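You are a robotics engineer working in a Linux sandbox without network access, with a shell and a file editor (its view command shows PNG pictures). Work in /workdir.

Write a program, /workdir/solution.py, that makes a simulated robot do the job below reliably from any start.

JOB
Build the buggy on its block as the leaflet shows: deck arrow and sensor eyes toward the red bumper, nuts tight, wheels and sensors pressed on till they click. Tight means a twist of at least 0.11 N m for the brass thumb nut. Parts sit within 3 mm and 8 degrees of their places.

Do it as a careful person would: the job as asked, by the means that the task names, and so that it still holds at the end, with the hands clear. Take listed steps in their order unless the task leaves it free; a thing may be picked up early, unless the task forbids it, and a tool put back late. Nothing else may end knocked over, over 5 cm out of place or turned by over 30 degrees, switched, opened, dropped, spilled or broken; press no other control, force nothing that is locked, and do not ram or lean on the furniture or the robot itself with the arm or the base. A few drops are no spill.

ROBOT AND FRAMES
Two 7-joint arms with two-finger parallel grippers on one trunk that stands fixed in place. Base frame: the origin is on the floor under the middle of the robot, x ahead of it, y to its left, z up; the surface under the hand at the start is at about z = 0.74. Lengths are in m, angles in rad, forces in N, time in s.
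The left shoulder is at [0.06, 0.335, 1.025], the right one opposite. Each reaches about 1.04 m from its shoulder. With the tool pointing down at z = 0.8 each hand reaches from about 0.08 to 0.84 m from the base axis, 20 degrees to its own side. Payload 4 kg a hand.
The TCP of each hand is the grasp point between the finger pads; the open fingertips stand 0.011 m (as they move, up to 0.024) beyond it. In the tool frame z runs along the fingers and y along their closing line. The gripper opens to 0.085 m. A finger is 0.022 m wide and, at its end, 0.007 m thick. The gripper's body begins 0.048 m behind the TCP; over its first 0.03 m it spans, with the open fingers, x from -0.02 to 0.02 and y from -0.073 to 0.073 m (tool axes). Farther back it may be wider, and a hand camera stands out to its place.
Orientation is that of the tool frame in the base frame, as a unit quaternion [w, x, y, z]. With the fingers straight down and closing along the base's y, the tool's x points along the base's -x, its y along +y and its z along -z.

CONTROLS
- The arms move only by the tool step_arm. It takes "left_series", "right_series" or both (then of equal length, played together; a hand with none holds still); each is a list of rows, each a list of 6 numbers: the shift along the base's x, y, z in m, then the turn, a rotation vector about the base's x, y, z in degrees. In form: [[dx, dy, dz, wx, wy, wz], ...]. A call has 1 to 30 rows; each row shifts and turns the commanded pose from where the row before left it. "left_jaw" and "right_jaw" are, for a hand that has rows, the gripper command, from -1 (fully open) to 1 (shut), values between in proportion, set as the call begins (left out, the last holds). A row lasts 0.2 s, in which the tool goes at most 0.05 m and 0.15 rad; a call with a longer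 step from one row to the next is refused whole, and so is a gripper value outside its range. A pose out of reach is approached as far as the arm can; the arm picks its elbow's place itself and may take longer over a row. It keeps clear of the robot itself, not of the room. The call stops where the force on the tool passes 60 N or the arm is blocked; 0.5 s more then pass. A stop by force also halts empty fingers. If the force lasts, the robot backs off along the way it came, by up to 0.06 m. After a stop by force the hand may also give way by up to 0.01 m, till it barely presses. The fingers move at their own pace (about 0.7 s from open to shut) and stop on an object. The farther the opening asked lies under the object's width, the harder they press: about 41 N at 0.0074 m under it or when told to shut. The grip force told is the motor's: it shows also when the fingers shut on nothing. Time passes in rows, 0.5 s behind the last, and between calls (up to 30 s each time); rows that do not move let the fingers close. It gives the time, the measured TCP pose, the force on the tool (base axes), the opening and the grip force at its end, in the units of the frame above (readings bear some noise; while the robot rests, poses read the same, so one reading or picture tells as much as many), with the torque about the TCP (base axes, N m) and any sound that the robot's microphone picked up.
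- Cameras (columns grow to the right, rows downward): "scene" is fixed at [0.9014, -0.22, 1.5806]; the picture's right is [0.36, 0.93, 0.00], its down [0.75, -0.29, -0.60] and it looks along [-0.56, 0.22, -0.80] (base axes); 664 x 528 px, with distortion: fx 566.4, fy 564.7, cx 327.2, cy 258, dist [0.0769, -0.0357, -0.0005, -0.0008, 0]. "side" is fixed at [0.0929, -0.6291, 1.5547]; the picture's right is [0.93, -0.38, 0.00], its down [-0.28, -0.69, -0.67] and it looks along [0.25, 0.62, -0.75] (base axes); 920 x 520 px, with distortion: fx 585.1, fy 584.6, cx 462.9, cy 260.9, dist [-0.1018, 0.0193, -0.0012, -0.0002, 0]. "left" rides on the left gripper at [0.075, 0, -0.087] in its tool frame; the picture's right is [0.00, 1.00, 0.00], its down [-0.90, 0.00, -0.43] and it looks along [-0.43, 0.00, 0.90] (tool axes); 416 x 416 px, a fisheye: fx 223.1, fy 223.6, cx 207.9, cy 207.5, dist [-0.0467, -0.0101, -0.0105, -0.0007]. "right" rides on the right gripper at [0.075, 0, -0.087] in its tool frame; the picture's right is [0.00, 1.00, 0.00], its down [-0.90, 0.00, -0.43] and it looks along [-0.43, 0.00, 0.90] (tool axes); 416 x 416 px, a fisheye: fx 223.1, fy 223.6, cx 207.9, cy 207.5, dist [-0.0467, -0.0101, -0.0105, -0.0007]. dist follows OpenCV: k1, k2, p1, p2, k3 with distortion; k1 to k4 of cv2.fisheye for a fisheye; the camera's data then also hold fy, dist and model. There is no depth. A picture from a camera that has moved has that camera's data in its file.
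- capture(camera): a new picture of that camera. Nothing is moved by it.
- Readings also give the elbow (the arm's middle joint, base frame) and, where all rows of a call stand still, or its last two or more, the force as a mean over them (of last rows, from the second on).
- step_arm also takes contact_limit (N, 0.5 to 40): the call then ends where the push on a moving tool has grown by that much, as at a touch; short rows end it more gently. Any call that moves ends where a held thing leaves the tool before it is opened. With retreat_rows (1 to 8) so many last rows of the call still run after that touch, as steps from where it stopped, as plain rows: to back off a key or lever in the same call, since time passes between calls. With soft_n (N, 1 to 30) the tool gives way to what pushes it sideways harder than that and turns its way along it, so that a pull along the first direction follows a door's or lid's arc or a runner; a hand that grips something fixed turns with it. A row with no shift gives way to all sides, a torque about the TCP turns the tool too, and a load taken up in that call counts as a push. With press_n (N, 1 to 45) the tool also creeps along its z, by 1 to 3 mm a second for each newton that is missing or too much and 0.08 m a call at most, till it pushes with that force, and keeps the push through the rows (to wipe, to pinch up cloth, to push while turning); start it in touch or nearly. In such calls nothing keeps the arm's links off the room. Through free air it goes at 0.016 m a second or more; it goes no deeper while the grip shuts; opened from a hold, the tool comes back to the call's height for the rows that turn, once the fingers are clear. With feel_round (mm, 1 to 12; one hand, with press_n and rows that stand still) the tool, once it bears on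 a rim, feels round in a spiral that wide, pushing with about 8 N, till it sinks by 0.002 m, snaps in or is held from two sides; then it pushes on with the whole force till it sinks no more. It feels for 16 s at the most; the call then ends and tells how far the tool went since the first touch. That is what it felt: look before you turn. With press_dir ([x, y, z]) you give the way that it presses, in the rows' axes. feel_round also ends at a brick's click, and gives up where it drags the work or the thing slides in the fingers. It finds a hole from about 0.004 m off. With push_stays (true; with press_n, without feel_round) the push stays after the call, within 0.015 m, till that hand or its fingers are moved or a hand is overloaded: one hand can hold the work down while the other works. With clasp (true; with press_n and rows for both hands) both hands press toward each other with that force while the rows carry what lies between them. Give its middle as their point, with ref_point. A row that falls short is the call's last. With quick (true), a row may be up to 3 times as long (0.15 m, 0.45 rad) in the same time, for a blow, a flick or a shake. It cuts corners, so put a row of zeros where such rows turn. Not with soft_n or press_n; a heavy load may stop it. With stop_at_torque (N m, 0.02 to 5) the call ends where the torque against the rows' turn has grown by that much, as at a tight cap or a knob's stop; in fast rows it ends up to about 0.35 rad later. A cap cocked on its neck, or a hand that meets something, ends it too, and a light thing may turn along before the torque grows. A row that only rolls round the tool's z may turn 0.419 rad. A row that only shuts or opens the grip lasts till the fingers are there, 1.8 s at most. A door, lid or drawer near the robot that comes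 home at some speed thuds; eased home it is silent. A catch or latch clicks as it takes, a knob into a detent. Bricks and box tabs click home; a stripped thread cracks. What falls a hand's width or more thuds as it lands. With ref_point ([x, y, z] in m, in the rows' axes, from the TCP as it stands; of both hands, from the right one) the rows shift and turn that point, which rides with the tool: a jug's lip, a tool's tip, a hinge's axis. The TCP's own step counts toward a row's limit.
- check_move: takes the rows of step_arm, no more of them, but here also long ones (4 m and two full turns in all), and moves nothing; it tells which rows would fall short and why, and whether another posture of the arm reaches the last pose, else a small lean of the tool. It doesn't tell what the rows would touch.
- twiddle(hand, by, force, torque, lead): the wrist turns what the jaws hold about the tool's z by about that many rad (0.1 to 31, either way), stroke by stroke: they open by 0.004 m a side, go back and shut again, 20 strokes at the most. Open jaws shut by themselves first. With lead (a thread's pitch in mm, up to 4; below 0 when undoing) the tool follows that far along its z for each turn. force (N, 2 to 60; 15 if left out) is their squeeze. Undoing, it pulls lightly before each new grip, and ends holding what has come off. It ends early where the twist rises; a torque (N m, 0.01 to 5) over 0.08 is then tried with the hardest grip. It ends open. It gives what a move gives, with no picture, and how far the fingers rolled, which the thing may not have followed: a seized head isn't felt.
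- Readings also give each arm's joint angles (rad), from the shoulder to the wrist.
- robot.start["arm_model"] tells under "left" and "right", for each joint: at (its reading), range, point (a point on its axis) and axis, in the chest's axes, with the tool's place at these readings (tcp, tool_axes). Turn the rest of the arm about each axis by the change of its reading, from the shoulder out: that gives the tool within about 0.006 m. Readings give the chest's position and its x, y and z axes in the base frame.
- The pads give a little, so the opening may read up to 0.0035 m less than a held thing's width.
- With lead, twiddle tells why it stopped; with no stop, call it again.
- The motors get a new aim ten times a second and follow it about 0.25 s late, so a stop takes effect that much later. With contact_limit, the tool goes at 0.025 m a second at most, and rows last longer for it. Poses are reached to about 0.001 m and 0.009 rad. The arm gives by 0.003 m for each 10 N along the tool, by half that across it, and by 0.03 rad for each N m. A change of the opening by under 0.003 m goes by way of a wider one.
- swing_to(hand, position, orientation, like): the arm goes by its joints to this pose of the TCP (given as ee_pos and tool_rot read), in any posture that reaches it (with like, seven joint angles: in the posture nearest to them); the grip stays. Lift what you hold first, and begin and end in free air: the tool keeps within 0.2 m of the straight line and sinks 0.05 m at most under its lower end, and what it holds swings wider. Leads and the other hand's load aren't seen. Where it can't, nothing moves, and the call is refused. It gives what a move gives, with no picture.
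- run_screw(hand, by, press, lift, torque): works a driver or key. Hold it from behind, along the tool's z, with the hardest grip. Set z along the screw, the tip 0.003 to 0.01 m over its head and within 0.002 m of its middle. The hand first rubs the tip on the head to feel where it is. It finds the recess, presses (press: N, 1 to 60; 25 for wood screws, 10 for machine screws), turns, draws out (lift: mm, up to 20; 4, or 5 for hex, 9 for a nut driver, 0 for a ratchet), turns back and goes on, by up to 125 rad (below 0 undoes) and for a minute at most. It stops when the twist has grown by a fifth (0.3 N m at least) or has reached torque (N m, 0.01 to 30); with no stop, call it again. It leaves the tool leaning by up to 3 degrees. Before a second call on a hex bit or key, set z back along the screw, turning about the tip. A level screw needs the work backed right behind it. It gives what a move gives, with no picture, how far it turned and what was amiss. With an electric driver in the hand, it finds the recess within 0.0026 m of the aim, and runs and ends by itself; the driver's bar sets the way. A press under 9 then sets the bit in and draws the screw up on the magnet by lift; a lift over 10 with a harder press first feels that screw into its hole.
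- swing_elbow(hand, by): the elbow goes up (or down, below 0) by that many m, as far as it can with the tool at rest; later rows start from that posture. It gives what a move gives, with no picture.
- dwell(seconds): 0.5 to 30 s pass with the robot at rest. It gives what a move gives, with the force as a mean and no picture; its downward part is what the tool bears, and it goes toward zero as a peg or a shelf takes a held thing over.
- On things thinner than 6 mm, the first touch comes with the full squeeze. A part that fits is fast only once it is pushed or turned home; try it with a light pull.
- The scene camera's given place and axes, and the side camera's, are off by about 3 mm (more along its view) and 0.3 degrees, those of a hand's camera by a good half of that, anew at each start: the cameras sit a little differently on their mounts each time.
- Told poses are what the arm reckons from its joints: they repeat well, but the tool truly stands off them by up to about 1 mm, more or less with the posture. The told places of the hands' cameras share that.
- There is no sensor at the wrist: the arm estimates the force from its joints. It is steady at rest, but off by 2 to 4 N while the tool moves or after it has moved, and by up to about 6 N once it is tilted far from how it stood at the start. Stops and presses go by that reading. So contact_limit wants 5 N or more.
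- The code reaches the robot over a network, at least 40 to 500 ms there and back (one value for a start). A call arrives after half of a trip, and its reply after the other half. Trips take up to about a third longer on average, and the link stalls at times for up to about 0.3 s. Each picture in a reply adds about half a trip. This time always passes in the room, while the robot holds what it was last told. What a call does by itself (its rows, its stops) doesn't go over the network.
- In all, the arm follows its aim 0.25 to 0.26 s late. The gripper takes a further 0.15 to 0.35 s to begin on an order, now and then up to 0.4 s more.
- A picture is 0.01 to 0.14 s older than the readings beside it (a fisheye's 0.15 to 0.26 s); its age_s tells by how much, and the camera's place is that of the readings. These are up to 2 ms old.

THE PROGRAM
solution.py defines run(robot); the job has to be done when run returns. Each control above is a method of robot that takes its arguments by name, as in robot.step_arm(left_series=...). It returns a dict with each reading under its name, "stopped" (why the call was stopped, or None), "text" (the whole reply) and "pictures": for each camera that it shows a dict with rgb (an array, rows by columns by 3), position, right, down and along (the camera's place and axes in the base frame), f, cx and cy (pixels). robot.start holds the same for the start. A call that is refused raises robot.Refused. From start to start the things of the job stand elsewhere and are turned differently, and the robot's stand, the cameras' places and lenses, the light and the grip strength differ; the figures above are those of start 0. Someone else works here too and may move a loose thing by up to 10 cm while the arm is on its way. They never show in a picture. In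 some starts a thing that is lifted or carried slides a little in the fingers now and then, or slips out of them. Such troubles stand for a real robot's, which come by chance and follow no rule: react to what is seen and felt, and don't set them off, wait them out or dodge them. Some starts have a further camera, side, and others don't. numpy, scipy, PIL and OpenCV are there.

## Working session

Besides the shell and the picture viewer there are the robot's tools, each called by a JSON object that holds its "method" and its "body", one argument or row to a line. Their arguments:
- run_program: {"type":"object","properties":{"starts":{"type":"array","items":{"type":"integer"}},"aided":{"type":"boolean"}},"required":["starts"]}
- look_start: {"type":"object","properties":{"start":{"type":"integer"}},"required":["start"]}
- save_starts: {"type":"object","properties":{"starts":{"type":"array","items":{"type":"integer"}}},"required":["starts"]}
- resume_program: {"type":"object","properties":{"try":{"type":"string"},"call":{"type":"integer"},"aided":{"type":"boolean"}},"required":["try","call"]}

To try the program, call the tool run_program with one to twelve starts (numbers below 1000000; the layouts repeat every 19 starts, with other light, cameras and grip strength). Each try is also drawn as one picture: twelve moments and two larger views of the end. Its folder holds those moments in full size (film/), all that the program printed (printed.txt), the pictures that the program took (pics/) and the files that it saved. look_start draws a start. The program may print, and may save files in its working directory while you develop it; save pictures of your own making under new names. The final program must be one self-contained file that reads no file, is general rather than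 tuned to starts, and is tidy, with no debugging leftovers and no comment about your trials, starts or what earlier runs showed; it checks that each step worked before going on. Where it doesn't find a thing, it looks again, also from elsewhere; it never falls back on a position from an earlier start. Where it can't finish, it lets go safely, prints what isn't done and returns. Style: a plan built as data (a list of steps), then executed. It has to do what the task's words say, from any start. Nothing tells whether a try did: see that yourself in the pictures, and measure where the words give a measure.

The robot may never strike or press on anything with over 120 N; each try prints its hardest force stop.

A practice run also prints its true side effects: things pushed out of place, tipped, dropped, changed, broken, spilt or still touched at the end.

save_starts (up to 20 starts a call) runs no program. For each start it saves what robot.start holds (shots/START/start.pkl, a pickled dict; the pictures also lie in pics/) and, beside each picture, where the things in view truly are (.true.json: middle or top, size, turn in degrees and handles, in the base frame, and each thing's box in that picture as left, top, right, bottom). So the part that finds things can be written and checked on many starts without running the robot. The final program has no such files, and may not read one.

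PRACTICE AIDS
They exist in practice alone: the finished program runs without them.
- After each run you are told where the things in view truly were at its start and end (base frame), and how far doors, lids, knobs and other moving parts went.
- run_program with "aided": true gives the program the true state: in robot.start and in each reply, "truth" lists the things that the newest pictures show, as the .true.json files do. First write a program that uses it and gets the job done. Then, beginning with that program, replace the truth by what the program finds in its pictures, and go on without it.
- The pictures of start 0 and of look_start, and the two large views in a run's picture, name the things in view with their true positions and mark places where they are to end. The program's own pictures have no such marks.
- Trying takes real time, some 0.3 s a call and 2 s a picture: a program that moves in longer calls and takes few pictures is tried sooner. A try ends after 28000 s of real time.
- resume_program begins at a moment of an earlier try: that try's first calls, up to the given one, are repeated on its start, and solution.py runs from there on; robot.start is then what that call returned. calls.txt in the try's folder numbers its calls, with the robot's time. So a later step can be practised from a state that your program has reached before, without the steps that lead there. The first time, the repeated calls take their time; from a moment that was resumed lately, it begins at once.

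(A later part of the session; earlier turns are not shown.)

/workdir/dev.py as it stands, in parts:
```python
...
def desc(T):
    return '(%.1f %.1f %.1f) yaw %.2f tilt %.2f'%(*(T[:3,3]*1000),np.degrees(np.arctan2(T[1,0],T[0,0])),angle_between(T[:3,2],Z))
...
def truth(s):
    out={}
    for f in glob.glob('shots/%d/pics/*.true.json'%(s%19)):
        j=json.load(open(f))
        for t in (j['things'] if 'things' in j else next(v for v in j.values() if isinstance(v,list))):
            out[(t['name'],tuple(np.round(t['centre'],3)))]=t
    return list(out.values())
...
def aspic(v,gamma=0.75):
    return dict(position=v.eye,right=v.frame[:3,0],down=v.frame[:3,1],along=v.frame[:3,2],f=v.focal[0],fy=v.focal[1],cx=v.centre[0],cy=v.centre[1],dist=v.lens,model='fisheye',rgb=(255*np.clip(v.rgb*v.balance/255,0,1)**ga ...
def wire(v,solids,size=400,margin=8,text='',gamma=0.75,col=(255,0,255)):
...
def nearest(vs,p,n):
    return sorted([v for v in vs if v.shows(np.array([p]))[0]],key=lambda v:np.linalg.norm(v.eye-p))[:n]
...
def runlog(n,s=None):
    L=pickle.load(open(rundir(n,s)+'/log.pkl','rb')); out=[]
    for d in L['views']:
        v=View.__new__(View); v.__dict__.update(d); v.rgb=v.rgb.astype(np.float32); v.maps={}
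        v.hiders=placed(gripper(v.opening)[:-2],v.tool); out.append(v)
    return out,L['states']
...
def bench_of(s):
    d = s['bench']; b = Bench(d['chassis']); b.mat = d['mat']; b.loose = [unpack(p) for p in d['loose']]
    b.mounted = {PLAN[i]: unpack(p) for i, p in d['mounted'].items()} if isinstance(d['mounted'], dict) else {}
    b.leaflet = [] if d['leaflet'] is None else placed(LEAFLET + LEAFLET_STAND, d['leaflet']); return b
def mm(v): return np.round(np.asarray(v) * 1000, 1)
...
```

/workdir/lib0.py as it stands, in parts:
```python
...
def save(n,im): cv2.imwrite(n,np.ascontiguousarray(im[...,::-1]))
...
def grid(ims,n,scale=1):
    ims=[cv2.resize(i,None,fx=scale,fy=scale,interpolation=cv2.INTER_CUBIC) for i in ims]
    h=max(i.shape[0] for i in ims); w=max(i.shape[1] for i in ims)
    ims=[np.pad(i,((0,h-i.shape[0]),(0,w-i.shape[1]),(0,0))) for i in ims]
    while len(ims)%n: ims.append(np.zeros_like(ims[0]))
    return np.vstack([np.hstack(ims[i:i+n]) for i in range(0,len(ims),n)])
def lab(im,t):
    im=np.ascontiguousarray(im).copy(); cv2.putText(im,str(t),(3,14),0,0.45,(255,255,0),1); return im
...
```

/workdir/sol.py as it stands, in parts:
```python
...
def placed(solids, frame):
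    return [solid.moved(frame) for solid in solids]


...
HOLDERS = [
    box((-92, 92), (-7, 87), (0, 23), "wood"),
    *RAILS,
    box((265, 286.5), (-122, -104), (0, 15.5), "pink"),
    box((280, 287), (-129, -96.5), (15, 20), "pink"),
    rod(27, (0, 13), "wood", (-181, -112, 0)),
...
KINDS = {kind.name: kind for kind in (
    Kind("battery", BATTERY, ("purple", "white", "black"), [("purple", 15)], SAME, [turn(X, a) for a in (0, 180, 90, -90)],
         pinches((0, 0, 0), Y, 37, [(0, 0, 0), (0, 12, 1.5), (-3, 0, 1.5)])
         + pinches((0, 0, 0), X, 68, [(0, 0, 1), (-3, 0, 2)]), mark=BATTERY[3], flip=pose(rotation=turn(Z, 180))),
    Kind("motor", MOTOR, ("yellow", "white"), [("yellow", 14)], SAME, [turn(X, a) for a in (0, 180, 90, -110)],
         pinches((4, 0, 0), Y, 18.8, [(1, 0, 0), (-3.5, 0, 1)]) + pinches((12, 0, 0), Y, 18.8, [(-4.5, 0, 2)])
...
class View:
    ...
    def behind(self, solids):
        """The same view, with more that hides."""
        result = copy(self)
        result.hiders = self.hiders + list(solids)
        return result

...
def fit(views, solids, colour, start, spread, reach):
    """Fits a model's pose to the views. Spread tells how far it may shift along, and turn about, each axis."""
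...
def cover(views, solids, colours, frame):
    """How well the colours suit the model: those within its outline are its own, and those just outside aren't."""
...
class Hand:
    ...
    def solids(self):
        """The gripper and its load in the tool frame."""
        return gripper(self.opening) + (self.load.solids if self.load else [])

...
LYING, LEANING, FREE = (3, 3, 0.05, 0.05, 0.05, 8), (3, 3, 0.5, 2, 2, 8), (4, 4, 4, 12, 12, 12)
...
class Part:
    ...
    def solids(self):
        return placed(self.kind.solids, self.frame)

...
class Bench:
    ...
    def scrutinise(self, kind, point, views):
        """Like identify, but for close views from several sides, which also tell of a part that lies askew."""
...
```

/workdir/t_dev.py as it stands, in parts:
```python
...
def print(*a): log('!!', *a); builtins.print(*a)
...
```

```bash
cd /workdir && python3 -c "
from dev import *
for s in (9,10,12):
    print(s,[ (t['name'][-14:],t['centre'],t.get('yaw'),t.get('tilt')) for t in truth(s) if not any(k in t['name'] for k in ('nut','spacer','motor','wheel'))])
"; sed -n 120,135p runs/016_start9/detail.txt | cut -c1-200; grep -n -E 'sonar' runs/016_start10/detail.txt | cut -c1-220 | head -20; sed -n '/STEP 27/,$p' runs/016_start12/detail.txt | cut -c1-220 | head -90
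```

```text
9 [(' drive battery', [0.334, 0.107, 0.757], 70.0, 0), ('nge buggy deck', [0.49, -0.402, 0.776], -90.0, 0)]
10 [(' drive battery', [0.681, 0.229, 0.755], -110.0, 10), ('nge buggy deck', [0.49, -0.352, 0.776], -90.0, 0)]
12 [(' drive battery', [0.271, -0.031, 0.757], -87.0, 23), ('nge buggy deck', [0.44, -0.352, 0.776], -90.0, 0)]
  #107 t200 step_ r n22 jaw=-1.0 -> [ 656.2 -346.9  809.4] w85.3 F[-0.6 -0.4 -1.7]  
  #108 look 31 looks<look_at<collect [ 656.2 -346.9  809.4] y-180 l[-0.  0.]
  #110 t206 step_ r n22 jaw=-1.0 -> [ 642.3 -323.9  835.7] w85.3 F[-1.2 -2.2  0.3]  
  #111 look 32 looks<look_at<collect [ 642.3 -323.9  835.7] y-60 l[-17. -10.]
 scrutinised spacer 3.4s
    ? close spacer (657.5 -353.9 759.8) yaw -90.2 tilt 0.0 0.06
  #113 t213 step_ r n13 jaw=-1.0 -> [ 293.2 -133.   827.3] w85.3 F[ 0.  -2.7  0.8]  
  #114 look 33 looks<look_at<collect [ 293.2 -133.   827.3] y-20 l[ -7. -19.]
  #116 t219 step_ r n23 jaw=-1.0 -> [ 341.2 -125.   827.2] w85.3 F[-0.9 -0.8 -1. ]  
  #117 look 34 looks<look_at<collect [ 341.2 -125.   827.2] y-140 l[-13.  15.]
  #119 t224 step_ r n23 jaw=-1.0 -> [ 324.4 -168.8  827. ] w85.3 F[ 1.2 -1.6 -1.1]  
  #120 look 35 looks<look_at<collect [ 324.4 -168.8  827. ] y100 l[20.  3.]
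 scrutinised sonar 2.8s
    ? close sonar (321.9 -136.7 758.4) yaw -21.8 tilt 89.6 0.35
  #122 t232 step_ r n14 jaw=-1.0 -> [ 591.1 -487.9  829.5] w85.3 F[-0.6 -1.  -1.3]  
  #123 look 36 looks<look_at<collect [ 591.1 -487.9  829.5] y40 l[ 13. -15.]
69: candidates sonar 1 2.4s
70:    ? sonar (405.4 -433.7 760.3) yaw 77.7 tilt 90.0 0.66
92: scrutinised sonar 2.6s
93:    ? close sonar (405.6 -433.4 760.3) yaw 88.1 tilt 90.0 0.61
251:STEP 26 sonar
252: plan sonar (405.6 -433.4 760.3) yaw 88.1 tilt 90.0 0.1s None
253: plan sonar (405.6 -433.4 760.3) yaw 88.1 tilt 90.0 2.6s None
254: plan sonar (405.6 -433.4 760.3) yaw 88.1 tilt 90.0 0.1s None
255: plan sonar (405.6 -433.4 760.3) yaw 88.1 tilt 90.0 0.1s None
256:!! sonar: no hand can bring a sonar to its place
263:STEP 26 sonar
264: plan sonar (405.6 -433.4 760.3) yaw 88.1 tilt 90.0 0.1s None
265: plan sonar (405.6 -433.4 760.3) yaw 88.1 tilt 90.0 3.3s None
266: plan sonar (405.6 -433.4 760.3) yaw 88.1 tilt 90.0 0.1s None
267: plan sonar (405.6 -433.4 760.3) yaw 88.1 tilt 90.0 0.1s None
268:!! sonar: no hand can bring a sonar to its place
275:STEP 26 sonar
276: plan sonar (405.6 -433.4 760.3) yaw 88.1 tilt 90.0 0.1s None
277: plan sonar (405.6 -433.4 760.3) yaw 88.1 tilt 90.0 2.9s None
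278: plan sonar (405.6 -433.4 760.3) yaw 88.1 tilt 90.0 0.1s None
STEP 27 scanner
 plan scanner (621.8 60.7 748.6) yaw -90.1 tilt 0.6 0.1s left cost 0.0 grip 0.0 m5 pick [621.9  60.5 773.1] y150 l[1. 0.] place [ 485.4 -101.   852.6] y135 l[0. 0.]
  #264 t534 step_ l n18 jaw=-0.27 -> [621.4  59.5 818.4] w54.0 F[ 0.8 -0.3  2.5]  
  #265 look 64 pick<fetch<click [621.4  59.5 818.4] y150 l[1. 0.]
    ? hover scanner (621.9 61.0 748.6) yaw -90.1 tilt 0.6 0.65
  #266 t536 step_ l n2  -> [621.9  60.3 803.2] w54.0 F[ 0.7 -0.3  2.2]  
  #267 t538 step_ l n8 limit=8 -> [622.5  60.6 772.1] w54.0 F[ 1.  -0.6  3. ]  
  #268 t541 step_ l n1 jaw=1.0 -> [622.4  60.5 772.9] w42.8 F[ 0.8 -0.3  2.9]  
  #269 t542 step_ l n2  -> [622.1  60.4 793.1] w42.8 F[0.8 0.9 1.3]  
  #271 t545 step_ l n10  -> [ 486.  -100.7  874.8] w40.3 F[0.3 3.5 2.2]  
STATE i27 call 271 t 545.1
  #272 look 65 take_aim<insert<click [ 486.  -100.7  874.8] y135 l[ 0. -0.]
    ? track 0.27 894
 buggy True [ -5.3 -16.8   0. ] mm [0.  0.  0.5] deg (480.3 -135.8 775.1) yaw -89.9 tilt 0.0 0.8s
  #273 t548 step_ l n4  -> [ 482.  -117.2  872. ] w40.3 F[0.8 4.5 5.9]  
  #274 t549 step_ l n2  -> [ 482.2 -117.1  871.5] w40.3 F[-0.3  7.8 17.7]  
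  #275 t551 step_ l n11 limit=6 -> [ 480.9 -117.3  872.1] w40.3 F[-0.9  2.5  3.3] STOP stopped in row 4 (left hand): the force on the tool changed by as much as was asked; the c 
  #276 t552 step_ l n1  -> [ 479.3 -118.8  873.7] w40.3 F[-0.1  1.   0.7]  
  #277 t554 step_ l n4  -> [ 485.3 -101.7  875. ] w40.3 F[-0.4 -0.1  1.4]  
  #278 look 66 take_aim<insert<click [ 485.3 -101.7  875. ] y135 l[0. 0.]
    ? track 0.31 877
 buggy True [ -2.7 -18.2   0. ] mm [0.  0.  0.5] deg (477.6 -154.0 775.1) yaw -89.5 tilt 0.0 0.9s
  #279 t558 step_ l n8  -> [ 478.9 -135.4  872.1] w40.3 F[0.3 5.5 6.6]  
  #280 t559 step_ l n2  -> [ 478.6 -135.4  871.6] w40.3 F[-0.2  9.5 17.2]  
  #281 t560 step_ l n11 limit=6 -> [ 478.8 -135.3  871.9] w40.3 F[-0.2  2.2  3.4] STOP stopped in row 4 (left hand): the force on the tool changed by as much as was asked; the c 
  #282 t562 step_ l n1  -> [ 478.8 -135.9  873.2] w40.3 F[0.5 1.5 0.8]  
  #283 t563 step_ l n2  -> [ 479.8 -135.7  871.6] w40.3 F[-0.6  5.2 10.8]  
  #284 t564 step_ l n11 limit=6 -> [ 479.8 -135.9  871.9] w40.3 F[-0.7  1.3  1.9] STOP stopped in row 4 (left hand): the force on the tool changed by as much as was asked; the c 
  #285 t566 step_ l n1  -> [ 479.  -136.3  874.4] w40.3 F[0.3 0.1 0.3]  
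  #286 t567 step_ l n3  -> [ 478.4 -136.   871.7] w40.3 F[ 1.5  1.3 10.5]  
  #287 t569 step_ l n11 limit=6 -> [ 478.4 -136.1  872.2] w40.3 F[0.3 0.7 3. ] STOP stopped in row 4 (left hand): the force on the tool changed by as much as was asked; the c 
  #288 t570 step_ l n1  -> [ 477.  -136.3  873.8] w40.3 F[-0.1  0.2  0.6]  
  #289 t571 step_ l n3  -> [ 477.5 -136.4  871.7] w40.3 F[-1.8  3.5 10.7]  
  #290 t573 step_ l n11 limit=6 -> [ 477.9 -136.3  872. ] w40.3 F[0.1 1.1 2.3] STOP stopped in row 3 (left hand): the force on the tool changed by as much as was asked; the c 
  #291 t574 step_ l n1  -> [ 477.  -136.1  873.9] w40.3 F[0.6 0.3 0.8]  
  #292 t575 step_ l n3  -> [ 477.6 -136.2  871.8] w40.3 F[-1.7  2.4 10.3]  
  #293 t577 step_ l n11 limit=6 -> [ 478.3 -136.3  872.1] w40.3 F[0.2 0.5 2.5] STOP stopped in row 4 (left hand): the force on the tool changed by as much as was asked; the c 
  #294 t578 step_ l n1  -> [ 477.8 -136.6  874.4] w40.3 F[1.2 0.1 0.4]  
  #295 t579 step_ l n3  -> [ 477.1 -136.7  871.7] w40.3 F[ 0.4  3.2 12. ]  
  #296 t581 step_ l n11 limit=6 -> [ 476.1 -137.   872.1] w40.3 F[1.1 0.7 1.6] STOP stopped in row 4 (left hand): the force on the tool changed by as much as was asked; the c 
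  #297 t582 step_ l n1  -> [ 476.3 -136.5  874.7] w40.3 F[1.4 0.1 0.1]  
  #298 t584 step_ l n3  -> [ 478.  -136.4  871.7] w40.3 F[-3.3  1.8 10.9]  
  #299 t585 step_ l n11 limit=6 -> [ 478.7 -136.6  871.9] w40.3 F[-0.4  0.4  2.5] STOP stopped in row 4 (left hand): the force on the tool changed by as much as was asked; the c 
  #300 t586 step_ l n1  -> [ 478.1 -135.7  873.5] w40.3 F[ 0.4 -0.3  0.7]  
  #301 t588 step_ l n3  -> [ 478.5 -135.2  871.7] w40.3 F[-0.9  0.8 11.2]  
  #302 t589 step_ l n11 limit=6 -> [ 478.6 -135.   871.5] w40.3 F[ 1.  -0.3  1.3] STOP stopped in row 5 (left hand): the force on the tool changed by as much as was asked; the c 
  #303 t590 step_ l n1  -> [ 478.  -134.3  874.5] w40.3 F[ 0.2 -0.6  0. ]  
  #304 t592 step_ l n3  -> [ 477.4 -135.6  871.4] w40.3 F[ 0.4  2.3 10.8]  
  #305 t594 step_ l n11 limit=6 -> [ 477.2 -135.9  871.5] w40.3 F[0.9 0.  2.2] STOP stopped in row 4 (left hand): the force on the tool changed by as much as was asked; the c 
  #306 t595 step_ l n1  -> [ 476.5 -135.6  874.4] w40.3 F[0.2 0.9 2. ]  
  #307 t596 step_ l n3  -> [ 476.7 -136.8  871.1] w40.3 F[-1.4  5.1 11.9]  
  #308 t598 step_ l n11 limit=6 -> [ 476.8 -136.7  871.3] w40.3 F[0.4 1.4 2.9] STOP stopped in row 3 (left hand): the force on the tool changed by as much as was asked; the c 
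  #309 t599 step_ l n1  -> [ 475.6 -136.9  873.4] w40.3 F[0.9 0.  0.6]  
  #310 t600 step_ l n2  -> [ 477.2 -136.7  871.2] w40.3 F[-3.7  5.3 11.9]  
  #311 t602 step_ l n11 limit=6 -> [ 478.1 -136.9  871.5] w40.3 F[1.  0.8 3.2] STOP stopped in row 3 (left hand): the force on the tool changed by as much as was asked; the c 
  #312 t603 step_ l n1  -> [ 477.6 -137.   873.8] w40.3 F[0.5 1.  1.3]  
  #313 t604 step_ l n3  -> [ 478.3 -136.8  871. ] w40.3 F[-1.8  2.1 11.9]  
  #314 t606 step_ l n11 limit=6 -> [ 478.5 -136.8  871.2] w40.3 F[0.4 0.1 3. ] STOP stopped in row 4 (left hand): the force on the tool changed by as much as was asked; the c 
  #315 t607 step_ l n1  -> [ 478.5 -136.2  873.6] w40.3 F[ 1.  -1.3  1.4]  
  #316 t608 step_ l n2  -> [ 478.5 -135.5  870.9] w40.3 F[ 1.  -0.6 10.6]  
  #317 t610 step_ l n11 limit=6 -> [ 478.2 -134.4  871.2] w40.3 F[ 0.4 -1.   3.1] STOP stopped in row 4 (left hand): the force on the tool changed by as much as was asked; the c 
  #318 t611 step_ l n1  -> [ 477.8 -134.2  872.9] w40.3 F[ 0.  -1.   1.1]  
  #319 t612 step_ l n2  -> [ 477.3 -137.3  870.9] w40.3 F[ 0.2  1.7 11. ]  
  #320 t614 step_ l n11 limit=6 -> [ 476.6 -137.4  871.2] w40.3 F[ 1.7 -0.1  2.2] STOP stopped in row 4 (left hand): the force on the tool changed by as much as was asked; the c 
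  #321 t615 step_ l n1  -> [ 475.3 -137.4  873.1] w40.3 F[1.  0.4 0.3]  
  #322 t616 step_ l n2  -> [ 477.2 -137.5  871.2] w40.3 F[-3.9  4.8 11.8]  
  #323 t618 step_ l n11 limit=6 -> [ 477.3 -137.3  871.2] w40.3 F[-0.6  0.7  1.1] STOP stopped in row 4 (left hand): the force on the tool changed by as much as was asked; the c 
  #324 t619 step_ l n1  -> [ 477.  -137.5  873.4] w40.3 F[-0.2 -0.4 -0.3]  
  #325 t621 step_ l n5  -> [ 485.7 -101.1  874.9] w40.3 F[ 0.4 -0.1  0.6]  
!! scanner: the scanner doesn't go into its place
STATE r27 call 325 t 620.7
  #327 t624 step_ l n9  -> [622.4  60.8 793.8] w40.3 F[ 0.7 -0.8  2. ]  
  #328 t626 step_ l n12 limit=5 -> [621.9  60.6 793.8] w40.3 F[-0.5 -0.4  1.5] STOP stopped in row 3 (left hand): the force on the tool changed by as much as was asked; the c 
  #329 t627 step_ l n1 jaw=-0.11 -> [621.9  60.6 793.7] w47.3 F[-0.4 -0.5  0.8]  
  #330 t629 step_ l n6  -> [621.6  60.4 838.5] w47.3 F[ 0.4 -1.   1.6]  
  #331 t633 step_ l n13  -> [ 419.5  419.9 1059.2] w47.3 F[-0.2  0.4  2.3]  
  #333 t638 step_ r n17 jaw=-1.0 -> [ 515.5 -140.   888.7] w85.3 F[ 1.  -0.9 -0.8]  
  #334 look 67 looks<look_at<recover [ 515.5 -140.   888.7] y-160 l[-7. 19.]
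    ? track 0.25 881
 buggy True [  1.6 -19.2   0. ] mm [0.  0.  1.1] deg (479.2 -173.2 775.1) yaw -88.3 tilt 0.0 0.8s
STATE s27+ call 334 t 638.4
STEP 27 scanner
  #335 t644 step_ r n12  -> [ 419.9 -539.5 1059.1] w85.3 F[ 1.1 -1.5 -1. ]  
  #337 t651 step_ l n27 jaw=-1.0 -> [581.8  28.6 888.6] w85.3 F[ 0.3 -0.3  1.5]  
  #338 look 68 looks<look_at<find [581.8  28.6 888.6] y40 l[ 13. -16.]
  #340 t657 step_ l n22 jaw=-1.0 -> [621.8  60.6 898.3] w85.3 F[0.4 0.2 1.8]  
  #341 look 69 looks<look_at<find [621.8  60.6 898.3] y160 l[0. 0.]
  #343 t663 step_ l n22 jaw=-1.0 -> [612.8 111.6 889.1] w85.3 F[-0.2 -0.4  1.3]  
  #344 look 70 looks<look_at<find [612.8 111.6 889.1] y-80 l[-20.  -3.]
 candidates scanner 1 2.8s
```

```bash
cd /workdir && python3 -c "
from dev import *
vs,S=runlog(16,12)
ims=[lab(aspic(vs[i])['rgb'].copy(),'12 v%d'%i) for i in (64,65,66,68,69,70)]
vs,S=runlog(16,9)
ims+=[lab(aspic(vs[i])['rgb'].copy(),'9 v%d'%i) for i in (33,34,35)]
save('v/a.png',grid(ims,3))
"; sed -n '/candidates scanner 1 2.8s/,$p' runs/016_start12/detail.txt | grep -E '\?|!!' | head -30
```

```text
    ? scanner (621.2 61.5 749.0) yaw 170.8 tilt 0.9 0.45
    ? close scanner (622.3 60.8 775.4) yaw 85.5 tilt 176.4 0.40
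    ? hover scanner (621.8 62.0 775.4) yaw -90.2 tilt 176.4 0.36
    ? hover scanner (521.4 303.8 762.2) yaw -60.2 tilt 90.0 0.29
!! scanner: the scanner isn't where it was
    ? track 0.26 922
    ? scanner (535.9 293.4 762.1) yaw 26.0 tilt 90.0 0.19
    ? scanner (236.1 163.5 751.1) yaw -178.8 tilt 30.0 0.19
    ? scanner (528.5 291.5 768.4) yaw 89.9 tilt 180.0 0.18
    ? close scanner (523.7 303.0 759.4) yaw -143.8 tilt 81.4 0.28
    ? close scanner None 0.00
    ? close scanner (523.6 302.9 759.7) yaw -145.8 tilt 81.6 0.28
    ? scanner (535.0 280.2 762.1) yaw 19.8 tilt 90.0 0.37
    ? close scanner (523.6 303.0 759.6) yaw -147.0 tilt 82.1 0.28
!! scanner: no scanner is to be seen
!! SKIP scanner
    ? track 0.25 922
```

View /workdir/v/a.png

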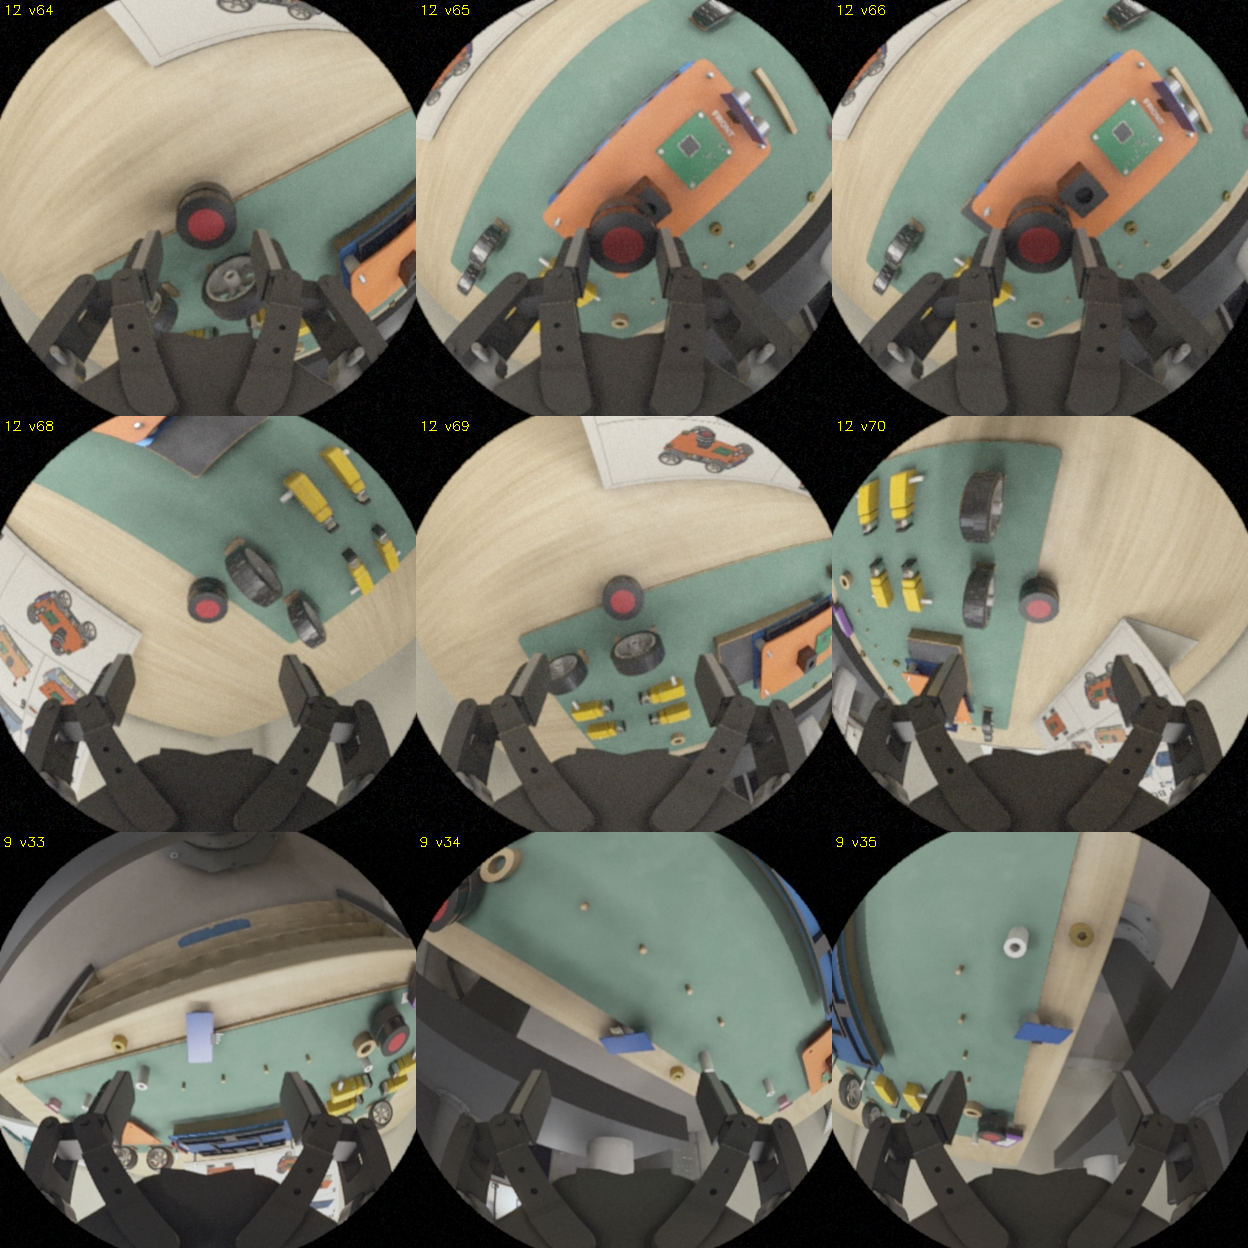

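```bash
cd /workdir && cat src/20_vision.py
```

```text
# ---------------------------------------------------------------- seeing

NEUTRAL = ("black", "steel", "white")
MAT_RGB = np.array([100, 125, 110])
# Hue and its tolerance in degrees, and the depth of tint that is too little and enough, from log(r/g) and log(g/b).
HUES = {"red": (-8, 16, 0.2, 0.35), "orange": (40, 12, 0.2, 0.33), "wood": (62, 12, 0.1, 0.15),
        "yellow": (84, 12, 0.22, 0.4), "brass": (96, 29, 0.27, 0.36), "glare": (100, 17, 0.07, 0.12),
        "green": (157, 14, 0.1, 0.17), "blue": (-140, 20, 0.12, 0.22), "navy": (-120, 20, 0.14, 0.25),
        "purple": (-57, 14, 0.14, 0.25)}


def colour_match(rgb, colour):
    """How much each pixel looks like a colour of the kit, from 0 to 1."""
    r, g, b = np.log(rgb + 6).transpose(2, 0, 1)
    tint, light = (r - g - 0.02) + 1j * (g - b - 0.02), np.maximum(np.maximum(r, g), b)
    neutral = ramp(np.abs(tint), 0.155, 0.09)

    def tinted(name):
        hue, tolerance, little, enough = HUES[name]
        off = np.abs(wrapped(np.degrees(np.angle(tint)) - hue))
        return ramp(off, tolerance + 7, tolerance) * ramp(np.abs(tint), little, enough) * ramp(light, 3, 3.5)

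    if colour == "bore":
        return ramp(cv2.morphologyEx(light, cv2.MORPH_BLACKHAT, np.ones((17, 17))), 0.1, 0.35)
    if colour == "bright":
        return neutral * ramp(light, 4.6, 5) * ramp(cv2.morphologyEx(light, cv2.MORPH_TOPHAT, np.ones((21, 21))), 0.06, 0.2)
    if colour in NEUTRAL:
        return neutral * {"white": ramp(light, 4.2, 4.8), "black": ramp(light, 5.2, 4.8), "steel": 1}[colour]
    if colour == "brass":
        return np.maximum(tinted("brass"), tinted("glare") * ramp(light, 5.05, 5.2))
    return tinted(colour)


class View:
    """A hand camera's picture, the camera's pose, and the solids that hide part of what it shows."""

    def __init__(self, picture, mount=np.eye(4), hiders=()):
        axes = np.stack([picture["right"], picture["down"], picture["along"]], 1)
        self.told = pose(picture["position"], Rotation.from_matrix(axes).as_matrix())
        self.frame = self.told @ mount
        self.focal = np.array([picture["f"], picture["fy"]])
        self.centre = np.array([picture["cx"], picture["cy"]])
        self.lens = np.asarray(picture["dist"], float)[:4]
        self.rgb = np.asarray(picture["rgb"], np.float32)
        self.hiders = list(hiders)
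        self.balance = np.ones(3, np.float32)
        self.maps = {}

    @property
    def eye(self):
        return self.frame[:3, 3]

    def project(self, points):
        local = (points - self.eye) @ self.frame[:3, :3]
        radius = np.hypot(local[..., 0], local[..., 1]) + 1e-12
        angle = np.minimum(np.arctan2(radius, local[..., 2]), 1.3)
        bent = angle * np.polyval([*self.lens[::-1], 1], angle ** 2)
        return self.centre + self.focal * local[..., :2] * (bent / radius)[..., None]

    def rays(self, pixels):
        flat = ((np.asarray(pixels, float) - self.centre) / self.focal).reshape(-1, 1, 2)
        flat = cv2.fisheye.undistortPoints(flat, np.eye(3), self.lens).reshape(-1, 2)
        return unit(np.c_[flat, np.ones(len(flat))]) @ self.frame[:3, :3].T

    def on_level(self, pixels, height):
        rays = self.rays(pixels)
        return self.eye + rays * ((height - self.eye[2]) / np.minimum(rays[:, 2], -0.05))[:, None]

    def behind(self, solids):
        """The same view, with more that hides."""
        result = copy(self)
        result.hiders = self.hiders + list(solids)
        return result

    def shows(self, points):
        """Which of these points lie in the picture with nothing known in front of them."""
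        pixels = self.project(points)
        inside = (np.abs(pixels - self.centre) < 0.97 * self.centre).all(1)
        inside &= np.linalg.norm((pixels - self.centre) / self.focal, axis=1) < 0.97
        depth = first_hit(self.hiders, self.eye, unit(points - self.eye))[0]
        return inside & (depth > np.linalg.norm(points - self.eye, axis=1) - 0.5 * MM)

    def likeness(self, colours):
        """How much each pixel looks like a colour, or like one of several."""
        if colours not in self.maps:
            self.maps[colours] = (
                np.max([self.likeness(colour) for colour in colours], axis=0) if isinstance(colours, tuple)
                else colour_match(cv2.GaussianBlur(self.rgb, (0, 0), 0.6) * self.balance, colours).astype(np.float32))
        return self.maps[colours]

    def mat_balance(self):
        """The gains that give the green mat its known colour in this picture."""
        r, g, b = np.log(cv2.GaussianBlur(self.rgb, (0, 0), 1.5) + 6).transpose(2, 0, 1)
        mat = (2 * g - r - b > 0.2) & (g > r + 0.03) & (g > b - 0.02) & (g > 3.7)
        return (MAT_RGB / np.median(self.rgb[mat], 0)).astype(np.float32) if mat.sum() > 3000 else None


def sample(image, pixels):
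    pixels = pixels.astype(np.float32)
    return cv2.remap(image, pixels[..., 0], pixels[..., 1], cv2.INTER_LINEAR, borderMode=cv2.BORDER_REPLICATE)


def visible_edges(view, solids, frame, colour, spacing=2.5):
    """Points on the model's edges that the view should show, some pixels apart, in the model's frame.

    With them come their tangents, and whether the model's key colour begins (1) or ends (-1) across each.
    """
    eye = carry(inverse(frame), view.eye)
    pixel = np.linalg.norm(eye) / view.focal[0]
    found = [solid.edges(eye, spacing * pixel) for solid in solids if not solid.vague]
    points, tangents = (np.vstack(part) for part in zip(*found))
    rays = unit(points - eye)
    clear = first_hit(solids, eye, rays)[0] > np.linalg.norm(points - eye, axis=1) - 0.3 * MM
    clear &= np.linalg.norm(np.cross(rays, tangents), axis=1) > 0.25
    points, tangents, rays = points[clear], tangents[clear], rays[clear]
    across = unit(np.cross(rays, tangents))
    colours = np.array([solid.colour for solid in solids] + ["nothing"])
    sides, keep = [], np.ones(len(points), bool)
    for side in (-1, 1):
        _, near, face = first_hit(solids, eye, unit(rays + side * across * 0.2 / view.focal[0]))
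        _, farther, _ = first_hit(solids, eye, unit(rays + side * across * 1.5 / view.focal[0]))
        keep &= (colours[near] == colours[farther]) & view.shows(carry(frame, points + side * across * 3 * pixel))
        sides.append((colours[near], np.where(near < 0, 0, face)))
    (before, face_before), (after, face_after) = sides
    keep &= (before != after) | (face_before != face_after)
    change = np.isin(after, colour).astype(int) - np.isin(before, colour)
    change[(before == "bore") | (after == "bore")] = 0
    return points[keep], tangents[keep], across[keep], change[keep], (before == after)[keep]


def find_edges(view, frame, edges, colour, reach):
    """Searches across each model edge: its pixel, the way across, how far off the real edge is, and how clear."""
    points, tangents, across, change, crease = edges
    pixels = view.project(carry(frame, points))
    along = unit(view.project(carry(frame, points + 1e-4 * tangents)) - pixels)
    normals = along[:, ::-1] * [1, -1]
    normals *= np.sign(((view.project(carry(frame, points + 1e-4 * across)) - pixels) * normals).sum(1))[:, None]
    offsets = np.arange(-np.ceil(reach) - 2, np.ceil(reach) + 2.1, 0.5)
    lines = pixels[:, None] + offsets[:, None] * normals[:, None]
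    profile = sum(sample(view.rgb, lines + k * along[:, None]) for k in (-0.8, 0, 0.8)) / 3
    key = sample(view.likeness(colour), lines)
    slope = np.linalg.norm(profile[:, 5:-1] + profile[:, 4:-2] - profile[:, 2:-4] - profile[:, 1:-5], axis=2)
    contrast = slope / (profile[:, 3:-3].sum(2) + 60)
    agreement = np.where(change[:, None] == 0, 0.6, 0.3 + 1.2 * change[:, None] * (key[:, 6:] - key[:, :-6]))
    strength = ramp(contrast, 0.05, 0.35) * np.clip(agreement, 0.02, 1) * np.where(crease, 0.5, 1)[:, None]
    peak = (slope[:, 1:-1] >= slope[:, :-2]) & (slope[:, 1:-1] > slope[:, 2:])
    offsets = offsets[4:-4]
    merit = peak * strength[:, 1:-1] * np.exp(-(offsets / reach) ** 2)
    row, best = np.arange(len(points)), merit.argmax(1)
    left, middle, right = (slope[row, best + k] for k in range(3))
    fraction = np.clip(0.25 * (left - right) / np.minimum(left - 2 * middle + right, -1e-6), -0.25, 0.25)
    return pixels, normals, offsets[best] + fraction, strength[row, best + 1] * peak[row, best]


@dataclass
class Fit:
    frame: np.ndarray
    support: float      # the share of the expected edges that the pictures bear out
    count: int


def scales(spread):
    return np.r_[np.array(spread[:3]) * MM, np.radians(spread[3:])]


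def fit(views, solids, colour, start, spread, reach):
    """Fits a model's pose to the views. Spread tells how far it may shift along, and turn about, each axis."""
    frame, basis = start, np.diag(scales(spread))
    state, support, count = np.zeros(6), 0.0, 0
    for width in [w for w in (16, 11, 8, 6, 4, 3, 2) if w <= reach] + [1.5, 1.2]:
        seen = [(view, visible_edges(view, solids, frame, colour)) for view in views]
        seen = [(view, edges) for view, edges in seen if len(edges[0])]
        count = sum(len(edges[0]) for _, edges in seen)
        if count < 8:
            return Fit(frame, 0.0, count)
        worth = sum((np.where(edges[3] == 0, 0.6, 1) * np.where(edges[4], 0.5, 1)).sum() for _, edges in seen)
        for _ in range(2):
            rows, trials = [], [nudged(frame, 0.01 * step) for step in basis.T]
            for view, edges in seen:
                pixels, normals, miss, weight = find_edges(view, frame, edges, colour, width)
                moved = view.project(np.array([carry(trial, edges[0]) for trial in trials]))
                rows.append((((moved - pixels) * normals).sum(2).T / 0.01, miss, weight))
            slopes, misses, weights = (np.concatenate(part) for part in zip(*rows))
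            step = np.zeros(6)
            for scale in np.array([0.8, 0.5, 0.35, 0.3]) * width:
                trust = weights / (1 + ((misses - slopes @ step) / scale) ** 2) / max(0.5, 0.3 * width) ** 2
                step = np.linalg.solve(slopes.T * trust @ slopes + np.eye(6), slopes.T * trust @ misses - state)
            state += step
            frame = nudged(start, basis @ state)
            support = (weights * np.exp(-((misses - slopes @ step) / 0.9) ** 2)).sum() / worth
    return Fit(frame, support, count)


def fit_mount(views, frames):
    """How the camera truly sits on the hand, from where views turned different ways each saw the same thing."""
    def split(state):
        return (nudged(frames[0], state[:6] * scales((10, 10, 10, 0.3, 0.3, 5))),
                nudged(np.eye(4), state[6:] * scales((1.5, 1.5, 2.5, 0.2, 0.2, 0.2))))

    def misfit(state):
        thing, mount = split(state)
        errors = [difference(view.told @ mount @ inverse(view.frame) @ frame, thing) for view, frame in zip(views, frames)]
        return np.r_[np.ravel(errors / scales((0.3, 0.3, 0.4, 0.3, 0.3, 0.1))), state]

    return split(least_squares(misfit, np.zeros(12), loss="soft_l1", f_scale=2).x)


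def slide(views, solids, colour, start, reach, step, plane=(X, Y)):
    """Slides a model over a plane to where its key colour's borders suit the views best: the pose and the merit."""
    ticks = np.arange(-(reach // step), reach // step + 1) * step * MM
    shifts = np.stack(np.meshgrid(ticks, ticks), -1).reshape(-1, 1, 2) @ np.array(plane)
    merit, count = np.zeros(len(shifts)), 0
    for view in views:
        points, _, across, change, _ = visible_edges(view, solids, start, colour, spacing=4)
        width = max(0.7 * step * MM, 1.5 * np.linalg.norm(start[:3, 3] - view.eye) / view.focal[0])
        points, across = points[change != 0], (across * change[:, None] * width)[change != 0]
        if len(points):
            inside, outside = (sample(view.likeness(colour), view.project(carry(start, points + side * across) + shifts))
                               for side in SIDES)
            merit, count = merit + (inside - outside).sum(1), count + len(points)
    return shifted(start, shifts[merit.argmax(), 0]), merit.max() / max(count, 1)


def cover(views, solids, colours, frame):
    """How well the colours suit the model: those within its outline are its own, and those just outside aren't."""
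    inside, outside, solids = {colour: [] for colour in (*colours, "bore")}, [], placed(solids, frame)
    for view in views:
        outline = view.project(corners(solids))
        step = max(0.7, np.ptp(outline, axis=0).max() / 50)
        ticks = [np.arange(low, high, step) for low, high in zip(outline.min(0) - 6 * step, outline.max(0) + 6 * step)]
        pixels = np.stack(np.meshgrid(*ticks), -1)
        rays = view.rays(pixels)
        depth, index, _ = first_hit(solids, view.eye, rays)
        depth[index < 0] = np.linalg.norm(frame[:3, 3] - view.eye) + 0.05
        clear = view.shows(view.eye + rays * depth[:, None]).reshape(pixels.shape[:2])
        index = index.reshape(pixels.shape[:2])
        for i, solid in enumerate(solids):
            if solid.colour in inside:
                inside[solid.colour].extend(sample(view.likeness(solid.colour), pixels)[clear & (index == i)])
        away = cv2.distanceTransform((index < 0).astype(np.uint8), cv2.DIST_L2, 3)
        outside.extend(sample(view.likeness(colours), pixels)[clear & (away * step > 1.5) & (away < 5.5)])
    bores = inside.pop("bore")
    shares = [sum(matches) / max(len(matches), 10) for matches in inside.values()]
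    suits = np.average(shares, weights=[len(matches) ** 0.5 + 1e-6 for matches in inside.values()])
    return (suits - sum(outside) / max(len(outside), 10)) * (0.5 + 0.5 * (sum(bores) + 7) / (len(bores) + 10))


def marking(views, solids, mark, frame):
    """How much the views speak for a model's grey or black mark being there (above zero) or against it."""
    total, spots = 0.0, carry(frame, mark.skin(1.2 * MM))
    alike = placed([solid for solid in solids if solid is not mark and solid.colour in NEUTRAL], frame)
    for view in views:
        shown = spots[view.behind(placed(solids, frame)).shows(spots)]
        shown = shown[first_hit([solid.grown(0.7 * MM) for solid in alike], view.eye, unit(shown - view.eye))[1] < 0]
        if len(shown):
            total += (sample(view.likeness(mark.colour), view.project(shown)[None]) - 0.3).sum()
        total += sum(boring(view.behind(placed(solids, frame)), bore.moved(frame)) for bore in solids if bore.colour == "bore")
    return total


def boring(view, bore):
    """How much a view speaks for a bore, darker than all of its rim, or against it."""
    ring = np.array([spin[:, 0] for spin in ROUND]) * bore.half[0]
    hole, rim = (carry(bore.frame, ring * share) for share in (0.3, 1.55))
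    if angle_between(bore.frame[:3, 2], view.eye - bore.frame[:3, 3]) > 55 or not view.shows(rim).all():
        return 0
    dark, light = (np.log(sample(view.rgb, view.project(points)[None]).mean(2) + 6) for points in (hole, rim))
    return 100 * np.clip(np.percentile(light, 15) - dark.mean() - 0.1, -0.2, 0.3)
```

```bash
cd /workdir && python3 -c "
from dev import *
vs,S=runlog(16,10)
b=bench_of(S['s26']); so=[p for p in b.loose if p.kind.name=='sonar'][0]
print(desc(b.mat), [(p.kind.name,mm(p.middle)) for p in b.loose if np.linalg.norm(p.middle-so.middle)<0.09], so.frame)
ims=[wire(v,so.solids+[s for s in placed(HOLDERS,b.mat) if np.linalg.norm(s.frame[:3,3]-so.middle)<0.05],300,20) for v in nearest(vs,so.middle,3)]
vs,S=runlog(16,9)
b=bench_of(S['s26']); k=KINDS['sonar']
close=[vs[i].behind(b.solids()) for i in (33,34,35)]
f,r=b.scrutinise(k,np.array([.321,-.125,.755]),close); print(desc(f),r,f)
ims+=[wire(v,placed(k.solids,f),300,15) for v in close]
print([ (round(fit([v],k.solids,k.colours,f,FREE,2).support,2), round(cover([v],k.solids,k.colours,f),2)) for v in close])
save('v/a.png',grid(ims,3))
"
```

```text
(495.3 -119.9 748.4) yaw -90.03 tilt 0.01 [('sonar', array([ 397.8, -431.3,  755. ]))] [[ 0.     -0.2536 -0.9673  0.4056]
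 [ 0.0001 -0.9673  0.2536 -0.4334]
 [-1.     -0.0001  0.      0.7603]
 [ 0.      0.      0.      1.    ]]
(321.9 -136.7 758.4) yaw -22.15 tilt 89.52 0.354719537484675 [[ 0.2727  0.8955 -0.3516  0.3219]
 [-0.111  -0.3337 -0.9361 -0.1367]
 [-0.9557  0.2944  0.0084  0.7584]
 [ 0.      0.      0.      1.    ]]
[(np.float64(0.27), np.float64(0.37)), (np.float64(0.22), np.float64(0.28)), (np.float64(0.27), np.float64(0.5))]
```

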